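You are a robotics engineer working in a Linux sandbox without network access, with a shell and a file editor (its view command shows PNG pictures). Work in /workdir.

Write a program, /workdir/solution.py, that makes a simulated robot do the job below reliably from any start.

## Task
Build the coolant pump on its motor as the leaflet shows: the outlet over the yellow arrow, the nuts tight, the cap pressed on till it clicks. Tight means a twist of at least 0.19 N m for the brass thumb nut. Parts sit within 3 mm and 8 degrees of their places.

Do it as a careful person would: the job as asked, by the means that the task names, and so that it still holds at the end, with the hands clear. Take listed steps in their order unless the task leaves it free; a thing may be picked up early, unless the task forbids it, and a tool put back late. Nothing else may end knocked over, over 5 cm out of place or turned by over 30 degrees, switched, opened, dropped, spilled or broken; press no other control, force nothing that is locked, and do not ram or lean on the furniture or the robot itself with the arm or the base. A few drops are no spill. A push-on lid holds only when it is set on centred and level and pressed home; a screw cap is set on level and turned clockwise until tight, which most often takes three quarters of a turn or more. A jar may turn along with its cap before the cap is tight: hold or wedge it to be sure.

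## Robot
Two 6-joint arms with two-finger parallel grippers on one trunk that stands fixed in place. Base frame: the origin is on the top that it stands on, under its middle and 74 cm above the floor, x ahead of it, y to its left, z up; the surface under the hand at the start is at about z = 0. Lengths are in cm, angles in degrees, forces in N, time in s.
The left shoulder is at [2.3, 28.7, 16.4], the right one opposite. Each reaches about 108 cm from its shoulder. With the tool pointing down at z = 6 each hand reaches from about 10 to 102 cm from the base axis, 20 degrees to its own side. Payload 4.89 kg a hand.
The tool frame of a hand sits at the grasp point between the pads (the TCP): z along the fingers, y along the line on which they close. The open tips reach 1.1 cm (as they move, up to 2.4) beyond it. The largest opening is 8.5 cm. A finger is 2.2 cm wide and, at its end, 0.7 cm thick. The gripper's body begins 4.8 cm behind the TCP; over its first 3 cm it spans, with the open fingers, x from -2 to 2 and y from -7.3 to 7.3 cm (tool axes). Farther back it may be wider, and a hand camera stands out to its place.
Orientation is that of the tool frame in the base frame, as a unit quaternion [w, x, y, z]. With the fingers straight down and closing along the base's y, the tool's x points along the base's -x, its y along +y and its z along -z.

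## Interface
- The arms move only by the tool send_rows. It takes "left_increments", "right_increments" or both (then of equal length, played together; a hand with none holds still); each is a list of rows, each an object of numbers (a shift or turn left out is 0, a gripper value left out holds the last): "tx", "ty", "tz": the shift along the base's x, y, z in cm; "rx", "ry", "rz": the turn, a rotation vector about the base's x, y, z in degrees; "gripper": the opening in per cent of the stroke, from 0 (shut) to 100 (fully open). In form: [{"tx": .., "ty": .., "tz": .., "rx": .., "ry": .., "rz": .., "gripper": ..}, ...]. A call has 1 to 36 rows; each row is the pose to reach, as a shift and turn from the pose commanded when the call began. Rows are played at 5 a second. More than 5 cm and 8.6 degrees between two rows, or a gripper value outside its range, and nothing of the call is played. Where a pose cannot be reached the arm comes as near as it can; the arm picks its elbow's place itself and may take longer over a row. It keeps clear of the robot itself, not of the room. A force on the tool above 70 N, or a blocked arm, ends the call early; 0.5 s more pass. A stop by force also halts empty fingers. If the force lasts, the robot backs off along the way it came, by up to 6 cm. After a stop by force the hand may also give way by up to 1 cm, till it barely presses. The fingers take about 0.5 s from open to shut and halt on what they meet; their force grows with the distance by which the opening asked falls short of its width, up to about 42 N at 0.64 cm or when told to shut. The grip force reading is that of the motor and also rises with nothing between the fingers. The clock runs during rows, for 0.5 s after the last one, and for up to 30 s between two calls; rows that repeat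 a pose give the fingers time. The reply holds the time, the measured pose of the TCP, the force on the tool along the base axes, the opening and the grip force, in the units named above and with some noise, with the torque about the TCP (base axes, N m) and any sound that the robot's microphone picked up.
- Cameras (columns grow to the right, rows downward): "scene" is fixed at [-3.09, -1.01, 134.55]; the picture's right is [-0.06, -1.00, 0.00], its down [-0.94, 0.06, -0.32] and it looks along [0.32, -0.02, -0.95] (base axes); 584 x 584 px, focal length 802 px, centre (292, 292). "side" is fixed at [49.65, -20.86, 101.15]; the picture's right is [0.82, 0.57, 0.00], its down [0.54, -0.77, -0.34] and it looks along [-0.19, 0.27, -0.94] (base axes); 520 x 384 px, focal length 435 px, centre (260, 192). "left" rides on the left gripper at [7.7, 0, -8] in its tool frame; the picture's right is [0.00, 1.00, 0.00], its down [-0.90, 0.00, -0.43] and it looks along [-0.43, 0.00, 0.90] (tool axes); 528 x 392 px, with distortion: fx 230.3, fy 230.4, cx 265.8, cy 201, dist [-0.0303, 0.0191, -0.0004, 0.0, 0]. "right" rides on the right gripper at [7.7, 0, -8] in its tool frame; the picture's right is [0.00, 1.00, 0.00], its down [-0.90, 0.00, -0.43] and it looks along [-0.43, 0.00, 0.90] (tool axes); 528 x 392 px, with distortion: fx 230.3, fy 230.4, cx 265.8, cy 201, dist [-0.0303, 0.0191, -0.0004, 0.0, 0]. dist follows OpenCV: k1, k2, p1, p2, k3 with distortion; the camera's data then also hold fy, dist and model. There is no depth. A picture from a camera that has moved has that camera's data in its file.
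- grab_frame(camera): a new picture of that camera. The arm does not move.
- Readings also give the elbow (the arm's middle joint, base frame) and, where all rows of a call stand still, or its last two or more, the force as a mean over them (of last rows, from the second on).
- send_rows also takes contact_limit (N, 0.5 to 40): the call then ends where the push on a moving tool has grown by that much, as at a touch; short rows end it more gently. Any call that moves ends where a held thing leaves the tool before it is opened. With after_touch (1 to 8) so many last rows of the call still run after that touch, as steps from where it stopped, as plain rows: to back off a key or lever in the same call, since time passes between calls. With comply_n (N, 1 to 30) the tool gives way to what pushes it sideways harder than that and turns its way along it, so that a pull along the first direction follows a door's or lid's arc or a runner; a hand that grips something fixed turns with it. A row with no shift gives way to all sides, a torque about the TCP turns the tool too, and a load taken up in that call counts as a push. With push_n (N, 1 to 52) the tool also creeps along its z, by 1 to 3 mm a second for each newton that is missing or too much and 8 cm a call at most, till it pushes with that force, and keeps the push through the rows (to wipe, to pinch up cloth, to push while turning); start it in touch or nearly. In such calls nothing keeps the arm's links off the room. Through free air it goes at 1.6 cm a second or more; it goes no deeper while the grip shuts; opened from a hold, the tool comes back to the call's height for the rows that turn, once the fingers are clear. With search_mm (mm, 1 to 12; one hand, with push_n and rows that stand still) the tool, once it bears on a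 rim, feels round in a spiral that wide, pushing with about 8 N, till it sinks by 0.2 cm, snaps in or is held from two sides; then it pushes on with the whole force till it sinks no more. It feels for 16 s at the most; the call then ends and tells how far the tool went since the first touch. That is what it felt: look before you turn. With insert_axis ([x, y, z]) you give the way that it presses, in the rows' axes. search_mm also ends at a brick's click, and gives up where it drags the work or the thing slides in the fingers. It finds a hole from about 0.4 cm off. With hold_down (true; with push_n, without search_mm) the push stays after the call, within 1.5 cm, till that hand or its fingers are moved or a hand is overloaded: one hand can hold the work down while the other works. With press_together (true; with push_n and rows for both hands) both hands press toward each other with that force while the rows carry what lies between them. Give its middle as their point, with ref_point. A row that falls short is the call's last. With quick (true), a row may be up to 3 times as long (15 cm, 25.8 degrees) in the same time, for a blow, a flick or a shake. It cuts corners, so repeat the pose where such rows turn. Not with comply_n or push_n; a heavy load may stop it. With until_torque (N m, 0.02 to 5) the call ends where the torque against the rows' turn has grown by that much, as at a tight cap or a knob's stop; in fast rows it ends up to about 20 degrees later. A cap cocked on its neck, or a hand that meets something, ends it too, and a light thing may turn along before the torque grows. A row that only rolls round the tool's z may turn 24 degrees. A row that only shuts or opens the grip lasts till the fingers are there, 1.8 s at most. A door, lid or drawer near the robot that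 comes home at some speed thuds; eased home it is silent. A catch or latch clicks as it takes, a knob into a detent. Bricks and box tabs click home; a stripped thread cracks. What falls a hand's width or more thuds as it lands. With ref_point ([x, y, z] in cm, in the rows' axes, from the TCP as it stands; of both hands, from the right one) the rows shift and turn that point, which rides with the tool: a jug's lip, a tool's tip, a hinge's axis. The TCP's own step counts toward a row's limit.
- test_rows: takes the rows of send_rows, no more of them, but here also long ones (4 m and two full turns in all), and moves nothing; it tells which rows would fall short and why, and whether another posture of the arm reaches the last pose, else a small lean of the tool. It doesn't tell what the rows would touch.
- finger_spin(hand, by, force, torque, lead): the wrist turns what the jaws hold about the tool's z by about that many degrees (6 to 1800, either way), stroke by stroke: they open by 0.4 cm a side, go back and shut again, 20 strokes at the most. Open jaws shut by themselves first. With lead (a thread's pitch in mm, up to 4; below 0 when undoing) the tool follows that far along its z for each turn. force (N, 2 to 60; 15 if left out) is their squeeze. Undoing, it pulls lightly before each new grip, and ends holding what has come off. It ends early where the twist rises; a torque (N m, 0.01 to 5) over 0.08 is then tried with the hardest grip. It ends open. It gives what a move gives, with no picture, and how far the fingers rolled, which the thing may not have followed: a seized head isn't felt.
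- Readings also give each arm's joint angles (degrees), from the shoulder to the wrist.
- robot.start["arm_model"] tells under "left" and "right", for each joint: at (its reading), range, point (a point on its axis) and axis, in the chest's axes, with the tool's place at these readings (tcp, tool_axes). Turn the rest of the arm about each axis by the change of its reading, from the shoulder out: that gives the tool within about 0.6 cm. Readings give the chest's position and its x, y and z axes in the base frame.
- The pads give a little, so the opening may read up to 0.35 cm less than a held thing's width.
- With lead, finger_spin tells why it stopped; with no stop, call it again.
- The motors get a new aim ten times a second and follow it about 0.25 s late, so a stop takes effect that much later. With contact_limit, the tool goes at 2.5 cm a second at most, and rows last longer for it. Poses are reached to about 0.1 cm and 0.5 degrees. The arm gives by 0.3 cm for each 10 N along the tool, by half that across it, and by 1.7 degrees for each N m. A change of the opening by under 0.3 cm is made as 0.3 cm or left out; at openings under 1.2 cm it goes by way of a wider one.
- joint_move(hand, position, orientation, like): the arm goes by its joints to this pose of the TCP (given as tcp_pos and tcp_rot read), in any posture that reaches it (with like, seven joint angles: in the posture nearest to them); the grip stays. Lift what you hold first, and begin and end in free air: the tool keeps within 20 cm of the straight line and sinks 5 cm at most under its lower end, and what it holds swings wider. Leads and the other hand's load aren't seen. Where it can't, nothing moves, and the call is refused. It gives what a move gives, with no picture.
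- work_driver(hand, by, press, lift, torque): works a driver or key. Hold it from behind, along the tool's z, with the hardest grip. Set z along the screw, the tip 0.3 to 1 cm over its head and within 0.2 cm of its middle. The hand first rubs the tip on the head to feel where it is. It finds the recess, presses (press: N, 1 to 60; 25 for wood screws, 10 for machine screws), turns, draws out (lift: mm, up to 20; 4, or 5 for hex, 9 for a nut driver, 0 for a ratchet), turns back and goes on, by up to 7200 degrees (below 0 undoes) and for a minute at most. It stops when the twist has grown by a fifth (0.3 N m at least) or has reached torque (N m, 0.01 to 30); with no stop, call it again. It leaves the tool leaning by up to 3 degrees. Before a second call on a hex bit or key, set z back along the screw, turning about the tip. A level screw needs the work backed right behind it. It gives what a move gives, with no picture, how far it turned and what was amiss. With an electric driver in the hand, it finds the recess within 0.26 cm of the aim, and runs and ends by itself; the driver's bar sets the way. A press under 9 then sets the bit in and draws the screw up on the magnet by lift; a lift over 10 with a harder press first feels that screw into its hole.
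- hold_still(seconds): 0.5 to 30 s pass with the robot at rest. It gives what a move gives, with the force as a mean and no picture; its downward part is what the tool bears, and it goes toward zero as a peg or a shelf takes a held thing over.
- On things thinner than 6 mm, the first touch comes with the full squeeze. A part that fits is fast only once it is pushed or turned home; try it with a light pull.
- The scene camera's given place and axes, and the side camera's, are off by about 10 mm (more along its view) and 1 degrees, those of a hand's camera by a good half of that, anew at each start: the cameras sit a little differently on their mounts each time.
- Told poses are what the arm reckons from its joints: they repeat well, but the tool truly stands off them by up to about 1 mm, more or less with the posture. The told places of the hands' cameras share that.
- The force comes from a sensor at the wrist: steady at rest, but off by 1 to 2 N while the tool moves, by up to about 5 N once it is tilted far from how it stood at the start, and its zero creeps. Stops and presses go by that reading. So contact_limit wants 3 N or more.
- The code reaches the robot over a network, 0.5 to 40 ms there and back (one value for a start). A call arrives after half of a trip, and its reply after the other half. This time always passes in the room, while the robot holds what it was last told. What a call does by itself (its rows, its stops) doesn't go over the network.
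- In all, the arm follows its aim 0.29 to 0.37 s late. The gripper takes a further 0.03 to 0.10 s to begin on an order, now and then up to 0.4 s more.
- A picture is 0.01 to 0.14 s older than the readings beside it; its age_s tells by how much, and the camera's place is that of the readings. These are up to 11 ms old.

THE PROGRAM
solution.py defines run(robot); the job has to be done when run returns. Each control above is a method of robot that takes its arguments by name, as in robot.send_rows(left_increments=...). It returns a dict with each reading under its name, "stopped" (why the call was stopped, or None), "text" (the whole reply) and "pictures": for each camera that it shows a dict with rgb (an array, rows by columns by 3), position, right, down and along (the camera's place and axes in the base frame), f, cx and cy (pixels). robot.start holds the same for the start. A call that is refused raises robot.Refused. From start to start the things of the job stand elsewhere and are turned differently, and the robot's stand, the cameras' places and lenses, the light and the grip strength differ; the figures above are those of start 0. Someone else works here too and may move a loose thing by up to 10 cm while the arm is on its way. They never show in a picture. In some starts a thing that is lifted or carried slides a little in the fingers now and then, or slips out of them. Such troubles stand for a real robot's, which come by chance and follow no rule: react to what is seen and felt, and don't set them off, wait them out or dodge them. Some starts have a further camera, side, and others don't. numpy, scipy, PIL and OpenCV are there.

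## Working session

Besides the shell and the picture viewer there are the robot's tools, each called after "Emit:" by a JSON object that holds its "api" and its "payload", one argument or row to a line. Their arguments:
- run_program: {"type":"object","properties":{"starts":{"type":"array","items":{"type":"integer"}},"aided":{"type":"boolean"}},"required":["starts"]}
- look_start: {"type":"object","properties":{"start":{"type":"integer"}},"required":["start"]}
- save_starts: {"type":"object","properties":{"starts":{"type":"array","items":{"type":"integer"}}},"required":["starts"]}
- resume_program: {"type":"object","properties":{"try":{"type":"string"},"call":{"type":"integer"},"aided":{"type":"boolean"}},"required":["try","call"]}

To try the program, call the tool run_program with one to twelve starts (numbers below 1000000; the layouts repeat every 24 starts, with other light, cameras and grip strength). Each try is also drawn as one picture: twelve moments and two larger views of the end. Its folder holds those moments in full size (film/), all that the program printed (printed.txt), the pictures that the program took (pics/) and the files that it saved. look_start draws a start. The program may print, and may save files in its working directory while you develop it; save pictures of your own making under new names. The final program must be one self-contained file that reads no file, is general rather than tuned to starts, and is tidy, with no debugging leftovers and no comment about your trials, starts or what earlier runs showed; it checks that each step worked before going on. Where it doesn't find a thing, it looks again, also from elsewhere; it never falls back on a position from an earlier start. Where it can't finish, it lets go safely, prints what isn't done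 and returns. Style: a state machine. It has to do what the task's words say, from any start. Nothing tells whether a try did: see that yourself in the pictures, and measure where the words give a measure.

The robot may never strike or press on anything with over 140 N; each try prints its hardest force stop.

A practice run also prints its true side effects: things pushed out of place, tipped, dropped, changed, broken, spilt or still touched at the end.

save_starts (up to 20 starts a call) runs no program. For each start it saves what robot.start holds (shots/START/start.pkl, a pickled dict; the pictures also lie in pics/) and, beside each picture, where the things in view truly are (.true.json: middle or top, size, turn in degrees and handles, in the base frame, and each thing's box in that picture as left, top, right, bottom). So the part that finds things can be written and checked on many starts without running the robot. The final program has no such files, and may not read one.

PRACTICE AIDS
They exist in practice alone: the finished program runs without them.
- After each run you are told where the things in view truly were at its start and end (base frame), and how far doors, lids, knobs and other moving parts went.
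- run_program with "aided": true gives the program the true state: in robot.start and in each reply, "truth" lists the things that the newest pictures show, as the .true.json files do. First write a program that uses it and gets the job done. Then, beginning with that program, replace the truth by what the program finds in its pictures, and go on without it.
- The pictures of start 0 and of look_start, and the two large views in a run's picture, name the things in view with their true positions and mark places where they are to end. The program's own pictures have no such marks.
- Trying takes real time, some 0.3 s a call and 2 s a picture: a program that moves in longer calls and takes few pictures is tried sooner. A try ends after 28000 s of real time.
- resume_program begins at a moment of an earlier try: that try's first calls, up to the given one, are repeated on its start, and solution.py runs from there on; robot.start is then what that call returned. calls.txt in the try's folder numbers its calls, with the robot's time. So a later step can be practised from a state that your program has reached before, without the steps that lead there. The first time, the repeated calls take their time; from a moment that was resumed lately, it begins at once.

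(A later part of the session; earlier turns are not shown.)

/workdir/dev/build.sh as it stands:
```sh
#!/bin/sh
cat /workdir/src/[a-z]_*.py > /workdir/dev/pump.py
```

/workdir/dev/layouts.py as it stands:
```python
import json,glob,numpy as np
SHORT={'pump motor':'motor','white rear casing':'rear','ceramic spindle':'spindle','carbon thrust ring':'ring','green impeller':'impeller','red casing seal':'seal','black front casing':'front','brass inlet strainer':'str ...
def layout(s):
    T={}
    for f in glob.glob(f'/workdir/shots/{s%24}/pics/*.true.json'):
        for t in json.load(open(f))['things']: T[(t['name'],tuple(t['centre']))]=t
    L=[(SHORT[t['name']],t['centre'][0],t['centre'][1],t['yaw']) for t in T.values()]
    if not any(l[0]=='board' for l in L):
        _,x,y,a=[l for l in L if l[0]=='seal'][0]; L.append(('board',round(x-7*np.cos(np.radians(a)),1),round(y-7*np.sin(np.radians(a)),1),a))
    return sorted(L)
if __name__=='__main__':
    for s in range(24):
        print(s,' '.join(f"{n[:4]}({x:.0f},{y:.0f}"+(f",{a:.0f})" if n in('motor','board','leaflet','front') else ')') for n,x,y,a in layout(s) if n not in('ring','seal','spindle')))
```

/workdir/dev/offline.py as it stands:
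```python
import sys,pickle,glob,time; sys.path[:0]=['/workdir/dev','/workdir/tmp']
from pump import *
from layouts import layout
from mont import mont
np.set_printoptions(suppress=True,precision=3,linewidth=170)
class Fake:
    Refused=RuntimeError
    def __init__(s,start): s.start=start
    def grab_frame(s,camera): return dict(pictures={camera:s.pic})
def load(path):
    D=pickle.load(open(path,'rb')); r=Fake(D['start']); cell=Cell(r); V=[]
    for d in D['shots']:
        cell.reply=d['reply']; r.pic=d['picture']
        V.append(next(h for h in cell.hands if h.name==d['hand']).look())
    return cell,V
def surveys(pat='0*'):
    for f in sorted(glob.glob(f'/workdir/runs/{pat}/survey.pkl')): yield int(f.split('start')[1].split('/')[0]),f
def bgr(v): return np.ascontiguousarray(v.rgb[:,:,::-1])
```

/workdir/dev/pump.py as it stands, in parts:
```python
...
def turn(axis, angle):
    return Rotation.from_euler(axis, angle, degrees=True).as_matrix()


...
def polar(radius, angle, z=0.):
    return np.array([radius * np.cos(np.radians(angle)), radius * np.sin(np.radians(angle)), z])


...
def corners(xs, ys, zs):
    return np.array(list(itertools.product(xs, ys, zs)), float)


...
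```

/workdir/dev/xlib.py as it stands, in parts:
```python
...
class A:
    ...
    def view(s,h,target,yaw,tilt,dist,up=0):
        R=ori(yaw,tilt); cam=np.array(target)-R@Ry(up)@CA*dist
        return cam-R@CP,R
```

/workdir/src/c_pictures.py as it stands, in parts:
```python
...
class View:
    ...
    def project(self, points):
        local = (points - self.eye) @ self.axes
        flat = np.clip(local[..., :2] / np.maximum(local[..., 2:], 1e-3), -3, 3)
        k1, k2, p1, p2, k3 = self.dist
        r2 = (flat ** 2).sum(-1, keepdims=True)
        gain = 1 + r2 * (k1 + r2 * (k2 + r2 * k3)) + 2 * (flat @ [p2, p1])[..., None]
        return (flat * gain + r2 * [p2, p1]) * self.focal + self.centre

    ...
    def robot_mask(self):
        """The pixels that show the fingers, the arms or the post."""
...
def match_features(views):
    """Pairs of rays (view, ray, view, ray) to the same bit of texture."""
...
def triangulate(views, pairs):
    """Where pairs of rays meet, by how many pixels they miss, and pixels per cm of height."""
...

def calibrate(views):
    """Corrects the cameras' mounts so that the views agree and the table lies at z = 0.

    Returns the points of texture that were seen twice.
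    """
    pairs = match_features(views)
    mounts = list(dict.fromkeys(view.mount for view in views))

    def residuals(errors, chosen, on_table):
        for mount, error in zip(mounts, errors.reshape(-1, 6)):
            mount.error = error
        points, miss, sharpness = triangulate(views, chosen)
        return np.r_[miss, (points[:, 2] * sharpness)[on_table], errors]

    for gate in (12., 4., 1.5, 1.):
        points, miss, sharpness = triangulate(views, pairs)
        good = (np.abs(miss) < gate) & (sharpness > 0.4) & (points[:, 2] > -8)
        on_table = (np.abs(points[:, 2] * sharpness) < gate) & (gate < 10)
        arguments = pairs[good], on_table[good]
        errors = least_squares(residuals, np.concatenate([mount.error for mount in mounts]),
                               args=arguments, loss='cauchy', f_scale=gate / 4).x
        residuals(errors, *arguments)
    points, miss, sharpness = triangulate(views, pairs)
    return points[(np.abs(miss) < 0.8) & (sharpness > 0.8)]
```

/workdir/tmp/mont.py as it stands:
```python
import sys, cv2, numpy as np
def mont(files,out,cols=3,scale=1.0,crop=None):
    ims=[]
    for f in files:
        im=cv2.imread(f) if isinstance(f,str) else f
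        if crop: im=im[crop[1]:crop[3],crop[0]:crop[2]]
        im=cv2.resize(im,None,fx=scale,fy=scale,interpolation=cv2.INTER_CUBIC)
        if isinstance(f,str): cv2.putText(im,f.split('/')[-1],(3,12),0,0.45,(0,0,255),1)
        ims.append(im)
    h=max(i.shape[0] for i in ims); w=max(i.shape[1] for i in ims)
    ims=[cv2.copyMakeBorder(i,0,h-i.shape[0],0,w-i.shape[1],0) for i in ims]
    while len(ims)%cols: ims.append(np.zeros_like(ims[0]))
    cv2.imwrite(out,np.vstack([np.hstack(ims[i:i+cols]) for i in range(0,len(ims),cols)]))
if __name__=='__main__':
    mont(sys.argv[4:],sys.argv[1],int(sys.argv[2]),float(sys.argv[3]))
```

View /workdir/tmp/o.png

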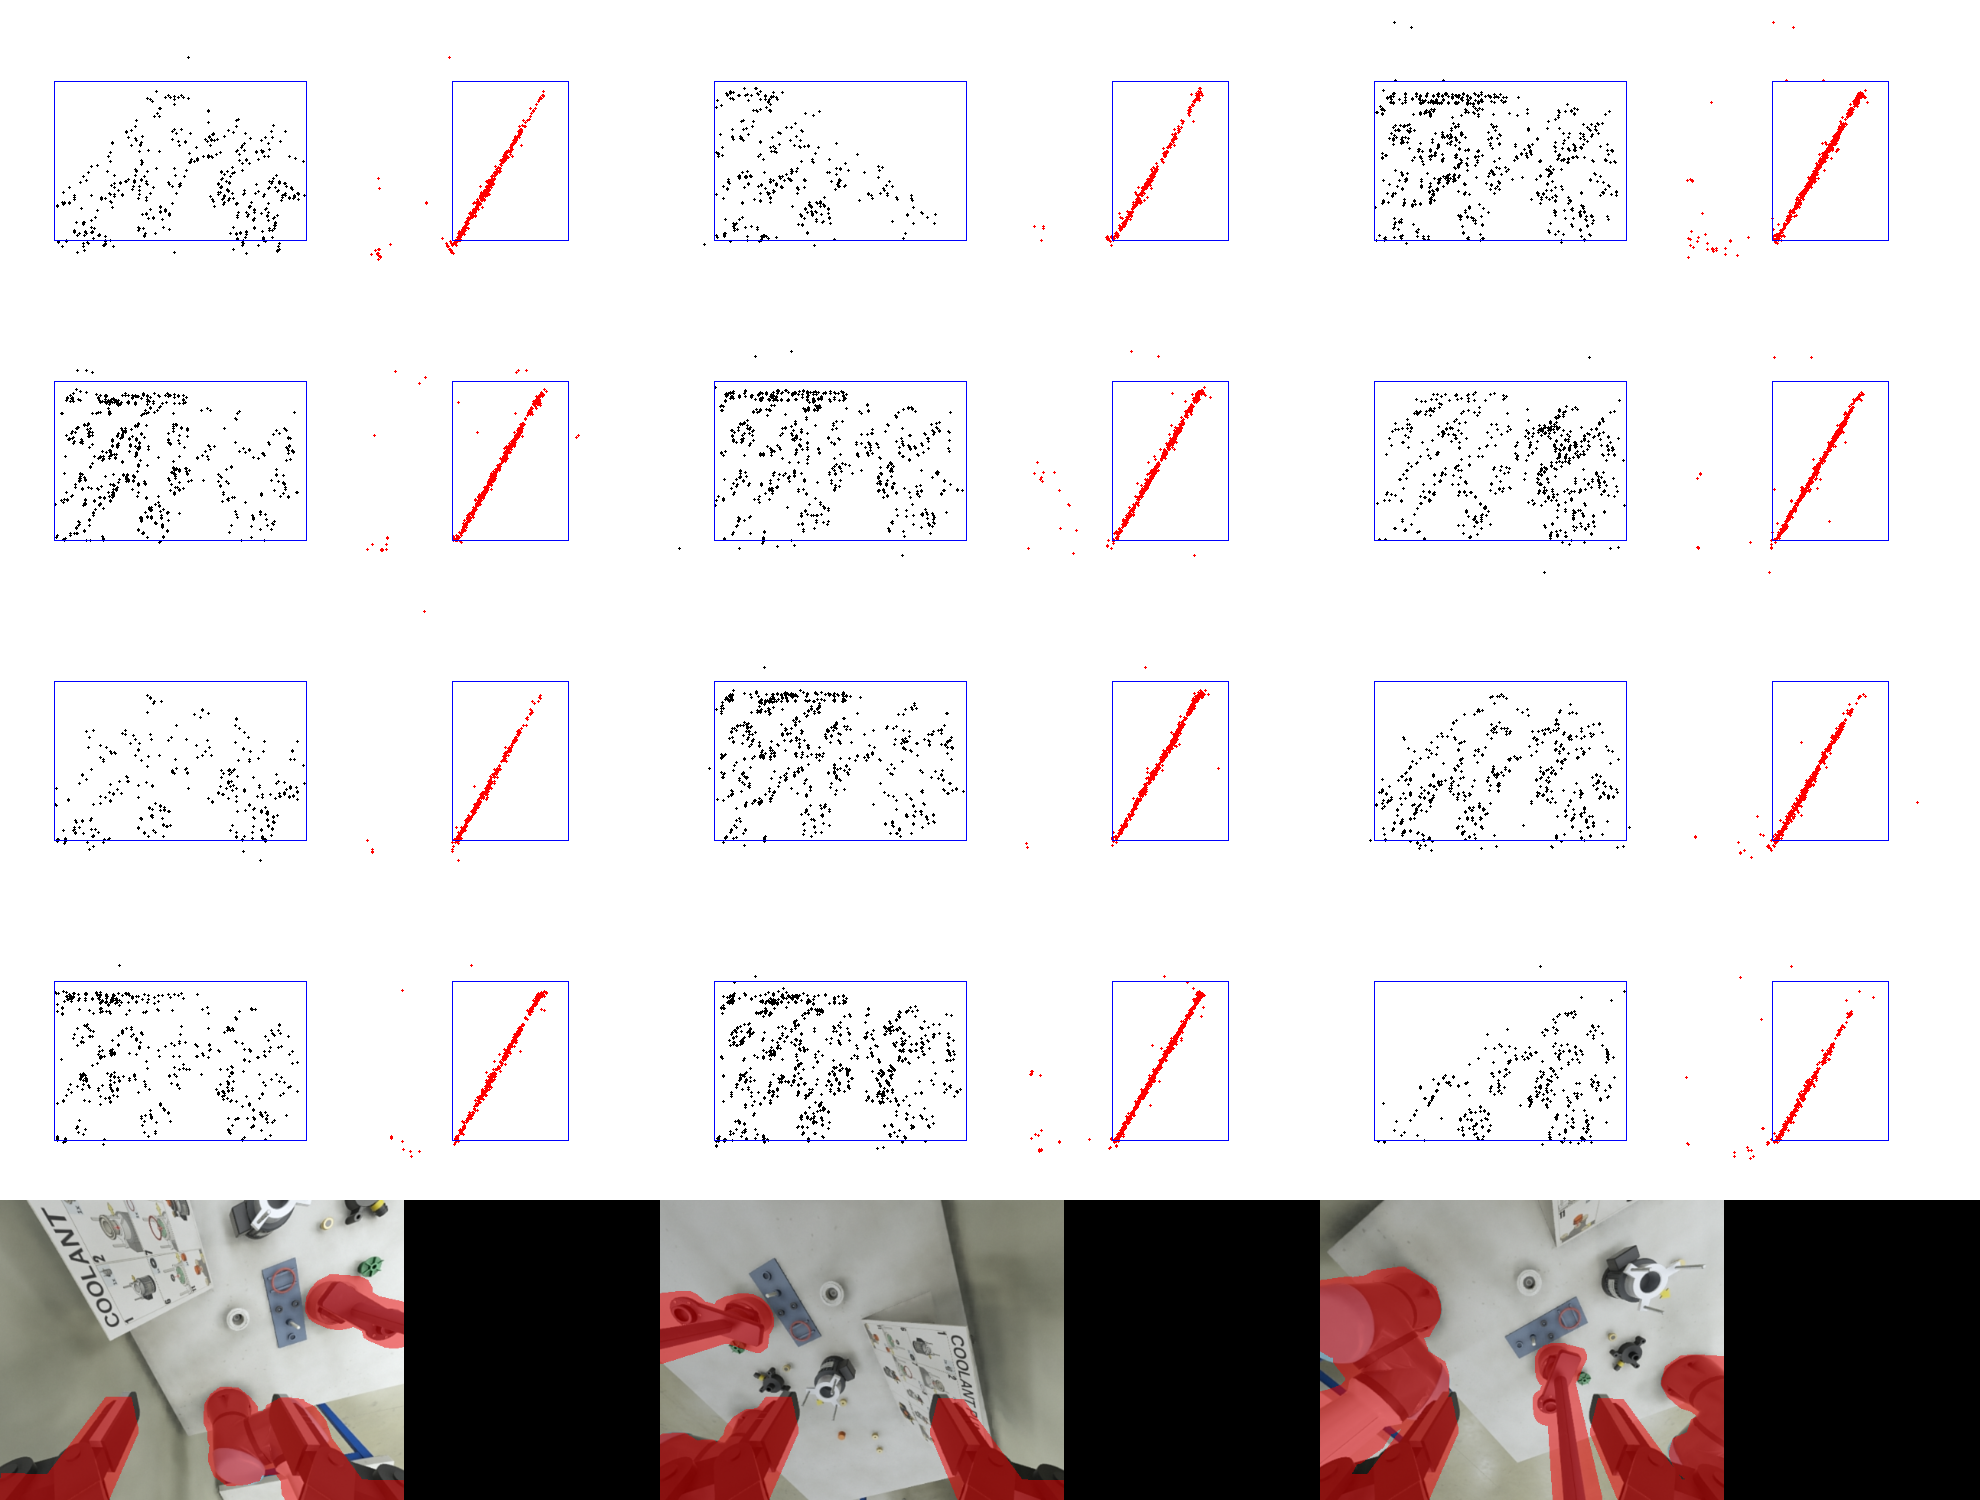

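```bash
cd /workdir; python3 - <<'E'
p='src/c_pictures.py'; s=open(p).read()
i=s.index('def calibrate')
s=s[:i]+'''def calibrate(views):
    """Corrects the cameras' mounts so that the views agree. Returns the points seen twice."""
    pairs = match_features(views)
    mounts = list(dict.fromkeys(view.mount for view in views))

    def residuals(errors, chosen):
        for mount, error in zip(mounts, errors.reshape(-1, 6)):
            mount.error = error
        return np.r_[triangulate(views, chosen)[1], errors / 2]

    for gate in (12., 4., 1.5, 1.):
        points, miss, sharpness = triangulate(views, pairs)
        good = pairs[(np.abs(miss) < gate) & (sharpness > 0.4) & (points[:, 2] > -8)]
        errors = np.concatenate([mount.error for mount in mounts])
        residuals(least_squares(residuals, errors, args=(good,), loss='soft_l1',
                                f_scale=gate / 4).x, good)
    points, miss, sharpness = triangulate(views, pairs)
    return points[(np.abs(miss) < 0.8) & (sharpness > 0.8)]
'''
open(p,'w').write(s)
E
dev/build.sh; cat > tmp/a.py <<'E'
exec(open('/workdir/dev/offline.py').read())
import matplotlib; matplotlib.use('Agg'); import matplotlib.pyplot as plt
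C={}
for s,f in surveys('023*'):
    cell,V=load(f); P=calibrate(V)
    print(s,len(P),cell.hands[0].mount.error,cell.hands[1].mount.error)
    for v in V:
        m=v.robot_mask(); g=corners(np.arange(5,40,2),np.arange(-30,30,2),[0]); u=v.project(g).round().astype(int); u=u[((u>0)&(u<v.size)).all(1)]; u=u[~m[u[:,1],u[:,0]]]
        L=np.log(v.smooth+4); W=np.median(L[u[:,1],u[:,0]],0)
        if s in(0,16): print(np.exp(W).round(),(W-W[1]).round(3))
        def add(n,pts):
            u=v.project(np.array(pts)).round().astype(int); u=u[((u>0)&(u<v.size)).all(1)]; u=u[~m[u[:,1],u[:,0]]]; c=L[u[:,1],u[:,0]]-W
            C.setdefault(n,[]).append(np.c_[c[:,0]-c[:,1],c[:,1]-c[:,2],c[:,1]])
        for n,x,y,a in layout(s):
            o=np.array([x,y,0]); ring=lambda r,z,o=o:[o+polar(r,k,z) for k in range(0,360,60)]
            if n=='nut': add(n,ring(.75,1.5))
            if n=='cap': add(n,ring(.7,1.75))
            if n=='strainer': add(n,ring(.8,2.1))
            if n=='impeller': add(n,ring(1.4,2.2))
            if n=='seal': add(n,ring(2.63,1.8))
            if n=='rear': add(n,ring(2.6,3.5))
            if n=='board': add(n,[o+turn('z',a)@[k,j,.45] for k in(-9,-2,3) for j in(-3.3,3.3)])
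            if n=='front': c=o-polar(1.25,a+15); add(n,ring(2,2.6,c))
            if n=='motor': c=o-turn('z',a)@[-.65,.55,0]; add('arrow',[c+polar(4.9,a+30,11.5)])
        add('table',g[::9])
fig,ax=plt.subplots(1,2,figsize=(18,9))
for n,c in C.items():
    c=np.vstack(c); ax[0].plot(c[:,0],c[:,1],'.',ms=3,label=n); ax[1].plot(c[:,2],c[:,1]+c[:,0],'.',ms=3)
ax[0].legend(markerscale=5); ax[0].grid(); ax[1].grid(); plt.tight_layout(); plt.savefig('tmp/o.png',dpi=90)
E
python3 tmp/a.py
```

```text
Traceback (most recent call last):
  File "/workdir/tmp/a.py", line 2, in <module>
    import matplotlib; matplotlib.use('Agg'); import matplotlib.pyplot as plt
    ^^^^^^^^^^^^^^^^^
ModuleNotFoundError: No module named 'matplotlib'
```

View /workdir/tmp/o.png

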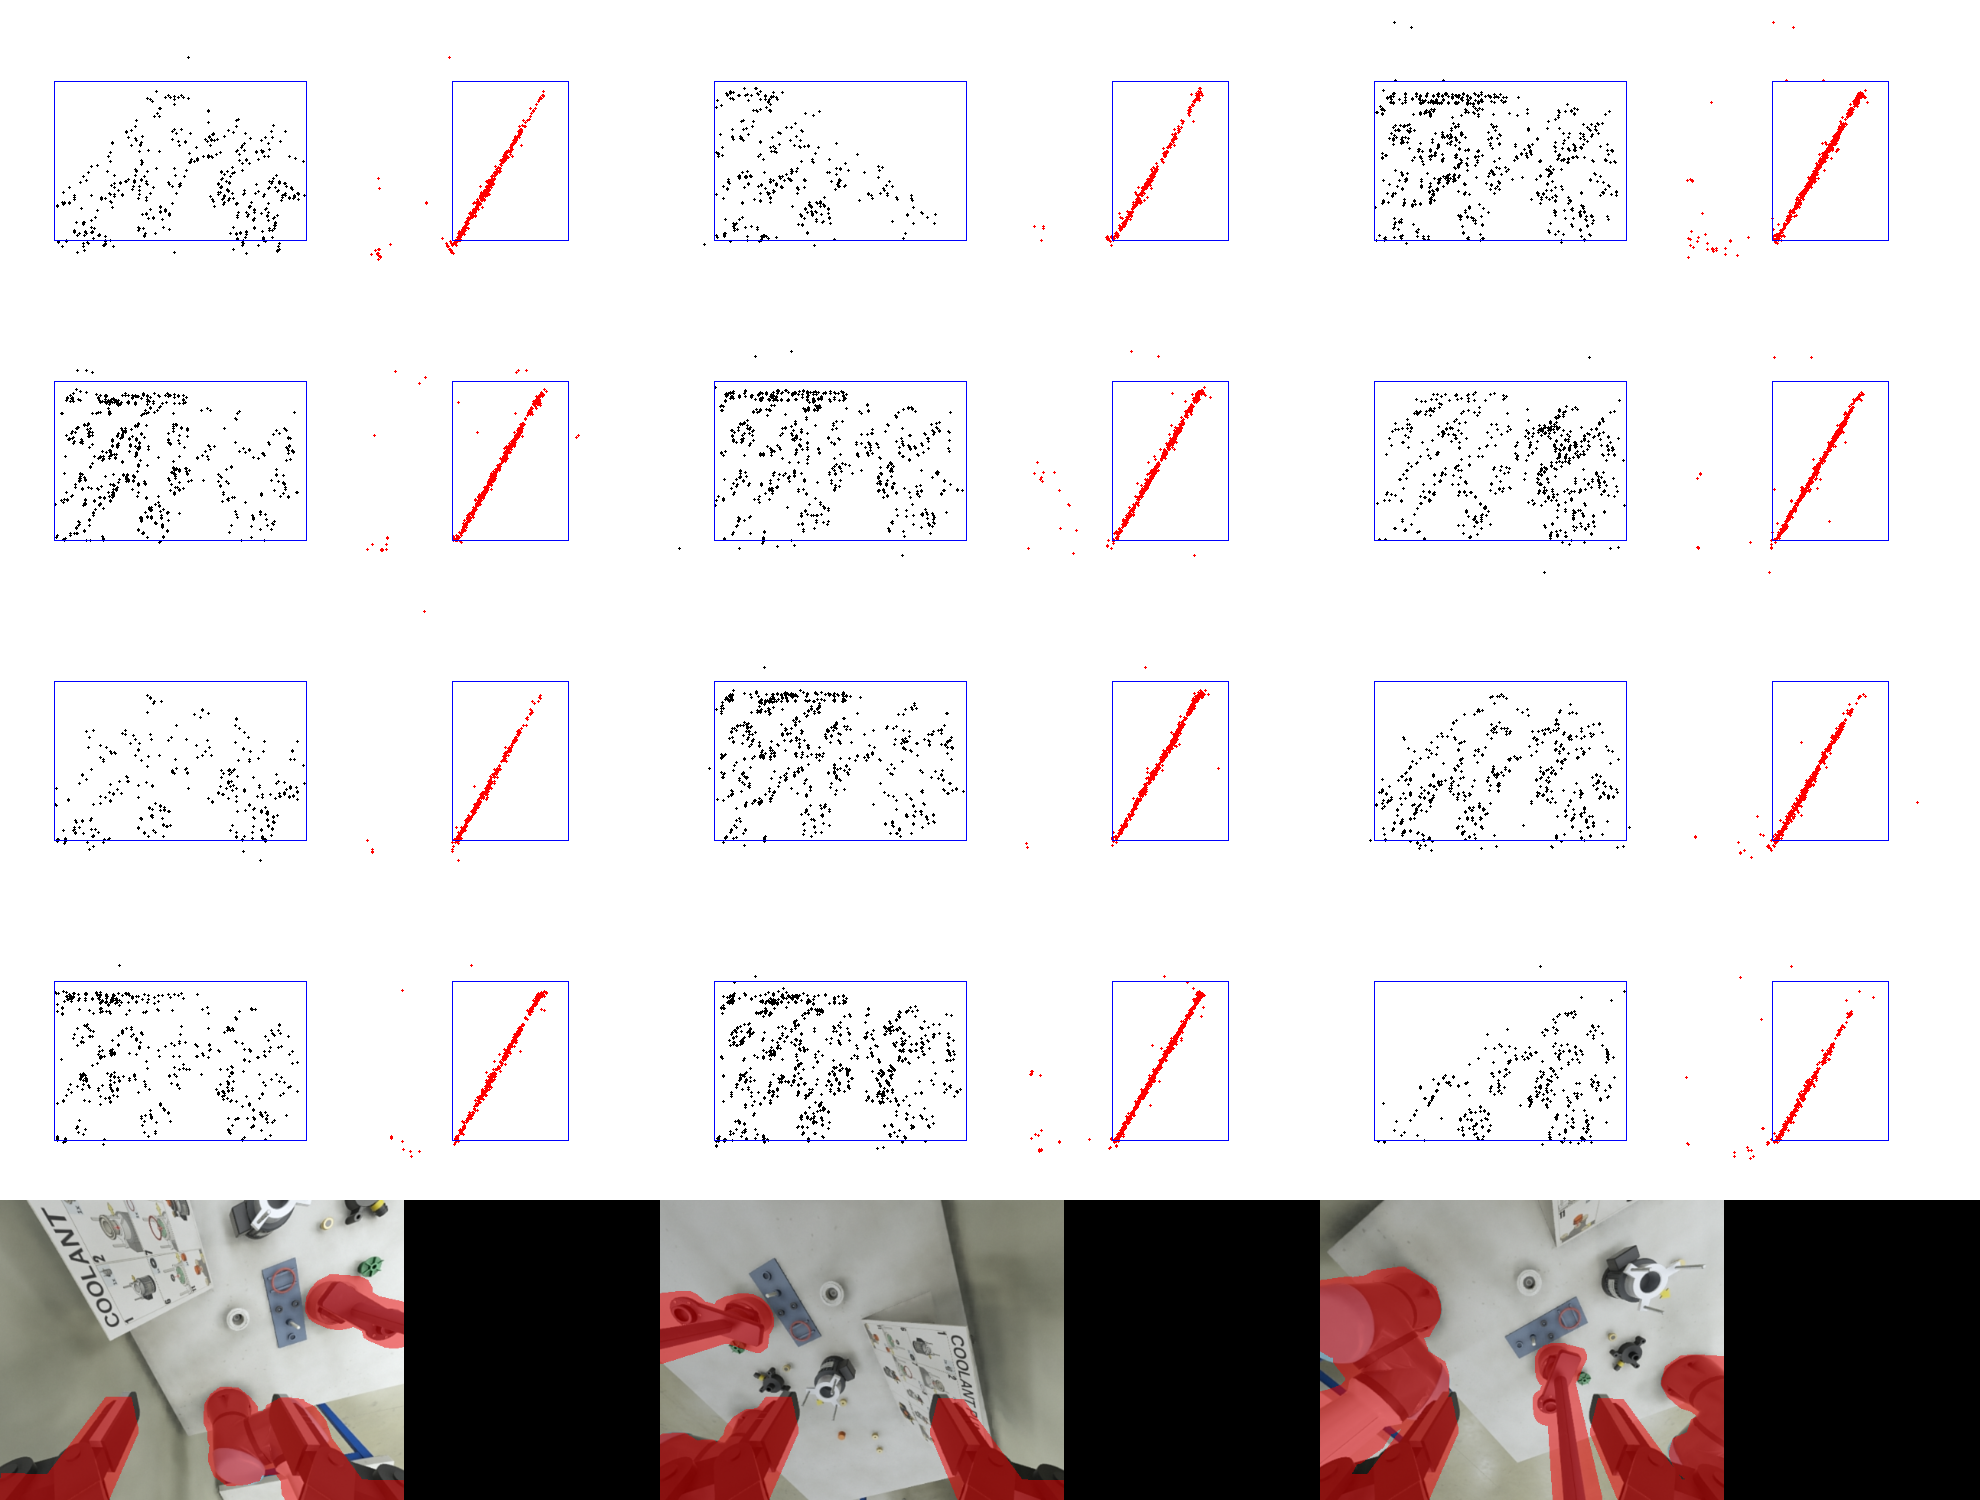

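```bash
cd /workdir; sed -i '/matplotlib/d;/^fig,ax/,$d' tmp/a.py; cat >> tmp/a.py <<'E'
for n,c in C.items():
    c=np.vstack(c); print(f'{n:9s}',len(c),'R-G',np.percentile(c[:,0],[5,20,50,80,95]).round(2),'G-B',np.percentile(c[:,1],[5,20,50,80,95]).round(2),'G',np.percentile(c[:,2],[5,20,50,80,95]).round(2))
E
python3 tmp/a.py
```

```text
0 813 [0.348 0.243 0.317 0.423 0.123 0.514] [ 0.289  0.759  0.131 -0.055 -0.805  0.384]
[175. 180. 172.] [-0.029  0.    -0.045]
[191. 197. 189.] [-0.028  0.    -0.04 ]
[184. 189. 181.] [-0.029  0.    -0.042]
[189. 195. 186.] [-0.028  0.    -0.045]
[174. 178. 171.] [-0.026  0.    -0.042]
[157. 156. 150.] [ 0.007  0.    -0.042]
[158. 157. 151.] [ 0.006  0.    -0.042]
[144. 143. 137.] [ 0.009  0.    -0.044]
[151. 150. 143.] [ 0.008  0.    -0.045]
[163. 161. 155.] [ 0.008  0.    -0.04 ]
14 682 [ 0.562 -0.35  -0.327  0.208  0.424  0.04 ] [ 0.34  -0.328  0.144  0.145 -0.662  0.127]
16 1337 [-0.335 -0.467  0.892  0.098 -0.391 -0.042] [ 0.073  0.372  1.459 -0.34  -0.461  0.164]
[156. 155. 147.] [ 0.007  0.    -0.049]
[149. 147. 139.] [ 0.014  0.    -0.059]
[161. 159. 151.] [ 0.011  0.    -0.053]
[164. 163. 154.] [ 0.009  0.    -0.053]
[166. 164. 156.] [ 0.011  0.    -0.047]
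[178. 161. 142.] [ 0.099  0.    -0.124]
[174. 159. 142.] [ 0.093  0.    -0.115]
[171. 156. 139.] [ 0.09  0.   -0.12]
[162. 148. 131.] [ 0.092  0.    -0.121]
[190. 173. 153.] [ 0.095  0.    -0.124]
17 1097 [ 0.442  0.013  0.699  0.056 -0.066 -0.038] [ 0.25   0.354 -0.564 -0.611 -0.032 -0.046]
18 1065 [ 0.01   0.027 -0.034  0.244 -0.677 -0.583] [-0.373 -0.037 -0.145  0.002 -0.249 -0.553]
20 976 [ 0.137 -0.611  0.205 -0.259 -0.301 -0.727] [ 0.31   0.517 -0.888  0.461 -0.449  0.606]
21 593 [-0.033 -0.512  0.217  0.044  0.697 -0.128] [-0.375 -0.008 -0.045 -0.002 -0.23   0.057]
23 1077 [ 0.713  0.552  0.124 -0.272  0.221 -0.317] [-0.487 -0.18  -0.706 -0.646  0.537  0.044]
3 895 [-0.447 -0.122  1.158  0.371 -0.367  0.149] [-0.123 -0.243 -0.441 -0.165  0.098  0.225]
4 841 [-0.33  -0.407  0.127  0.601 -0.156  0.014] [ 0.015 -0.557 -0.2    0.065 -0.302 -0.329]
8 1542 [-0.262 -0.395 -0.197  0.216 -0.025  0.015] [ 0.423  0.102  0.133  0.601 -0.133 -0.309]
9 632 [-0.607  0.866  0.271  0.176  0.799  0.124] [ 1.341  0.506 -0.906  0.262  0.261 -0.199]
board     468 R-G [-0.14 -0.13 -0.11 -0.1  -0.08] G-B [-0.21 -0.18 -0.17 -0.14 -0.12] G [-0.59 -0.52 -0.44 -0.37 -0.33]
cap       498 R-G [0.18 0.26 0.32 0.38 0.43] G-B [0.18 0.29 0.38 0.47 0.59] G [-0.35 -0.3  -0.24 -0.18 -0.11]
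front     466 R-G [-0.03 -0.02 -0.01  0.01  0.03] G-B [-0.06 -0.04 -0.02  0.01  0.04] G [-1.61 -1.11 -0.81 -0.56 -0.2 ]
impeller  438 R-G [-0.68 -0.54 -0.44 -0.35 -0.29] G-B [0.18 0.22 0.27 0.33 0.41] G [-0.72 -0.54 -0.43 -0.34 -0.23]
arrow     80 R-G [0.03 0.04 0.05 0.06 0.07] G-B [0.35 0.54 0.69 0.82 0.93] G [-0.06 -0.02  0.02  0.05  0.09]
nut       1557 R-G [0.02 0.03 0.05 0.08 0.1 ] G-B [0.05 0.12 0.21 0.32 0.37] G [-0.3  -0.14  0.01  0.1   0.14]
rear      433 R-G [-0.01 -0.   -0.    0.    0.01] G-B [-0.01 -0.01 -0.    0.01  0.02] G [-0.16 -0.05  0.01  0.05  0.09]
seal      545 R-G [-0.    0.23  0.36  0.44  0.51] G-B [-0.15 -0.09 -0.04 -0.01  0.04] G [-0.93 -0.8  -0.68 -0.58 -0.46]
strainer  569 R-G [0.01 0.02 0.04 0.05 0.07] G-B [0.03 0.08 0.14 0.19 0.25] G [-0.37 -0.2  -0.06  0.02  0.08]
table     5303 R-G [-0.04 -0.01 -0.    0.    0.01] G-B [-0.08 -0.01 -0.    0.01  0.03] G [-0.73 -0.1   0.    0.04  0.07]
```

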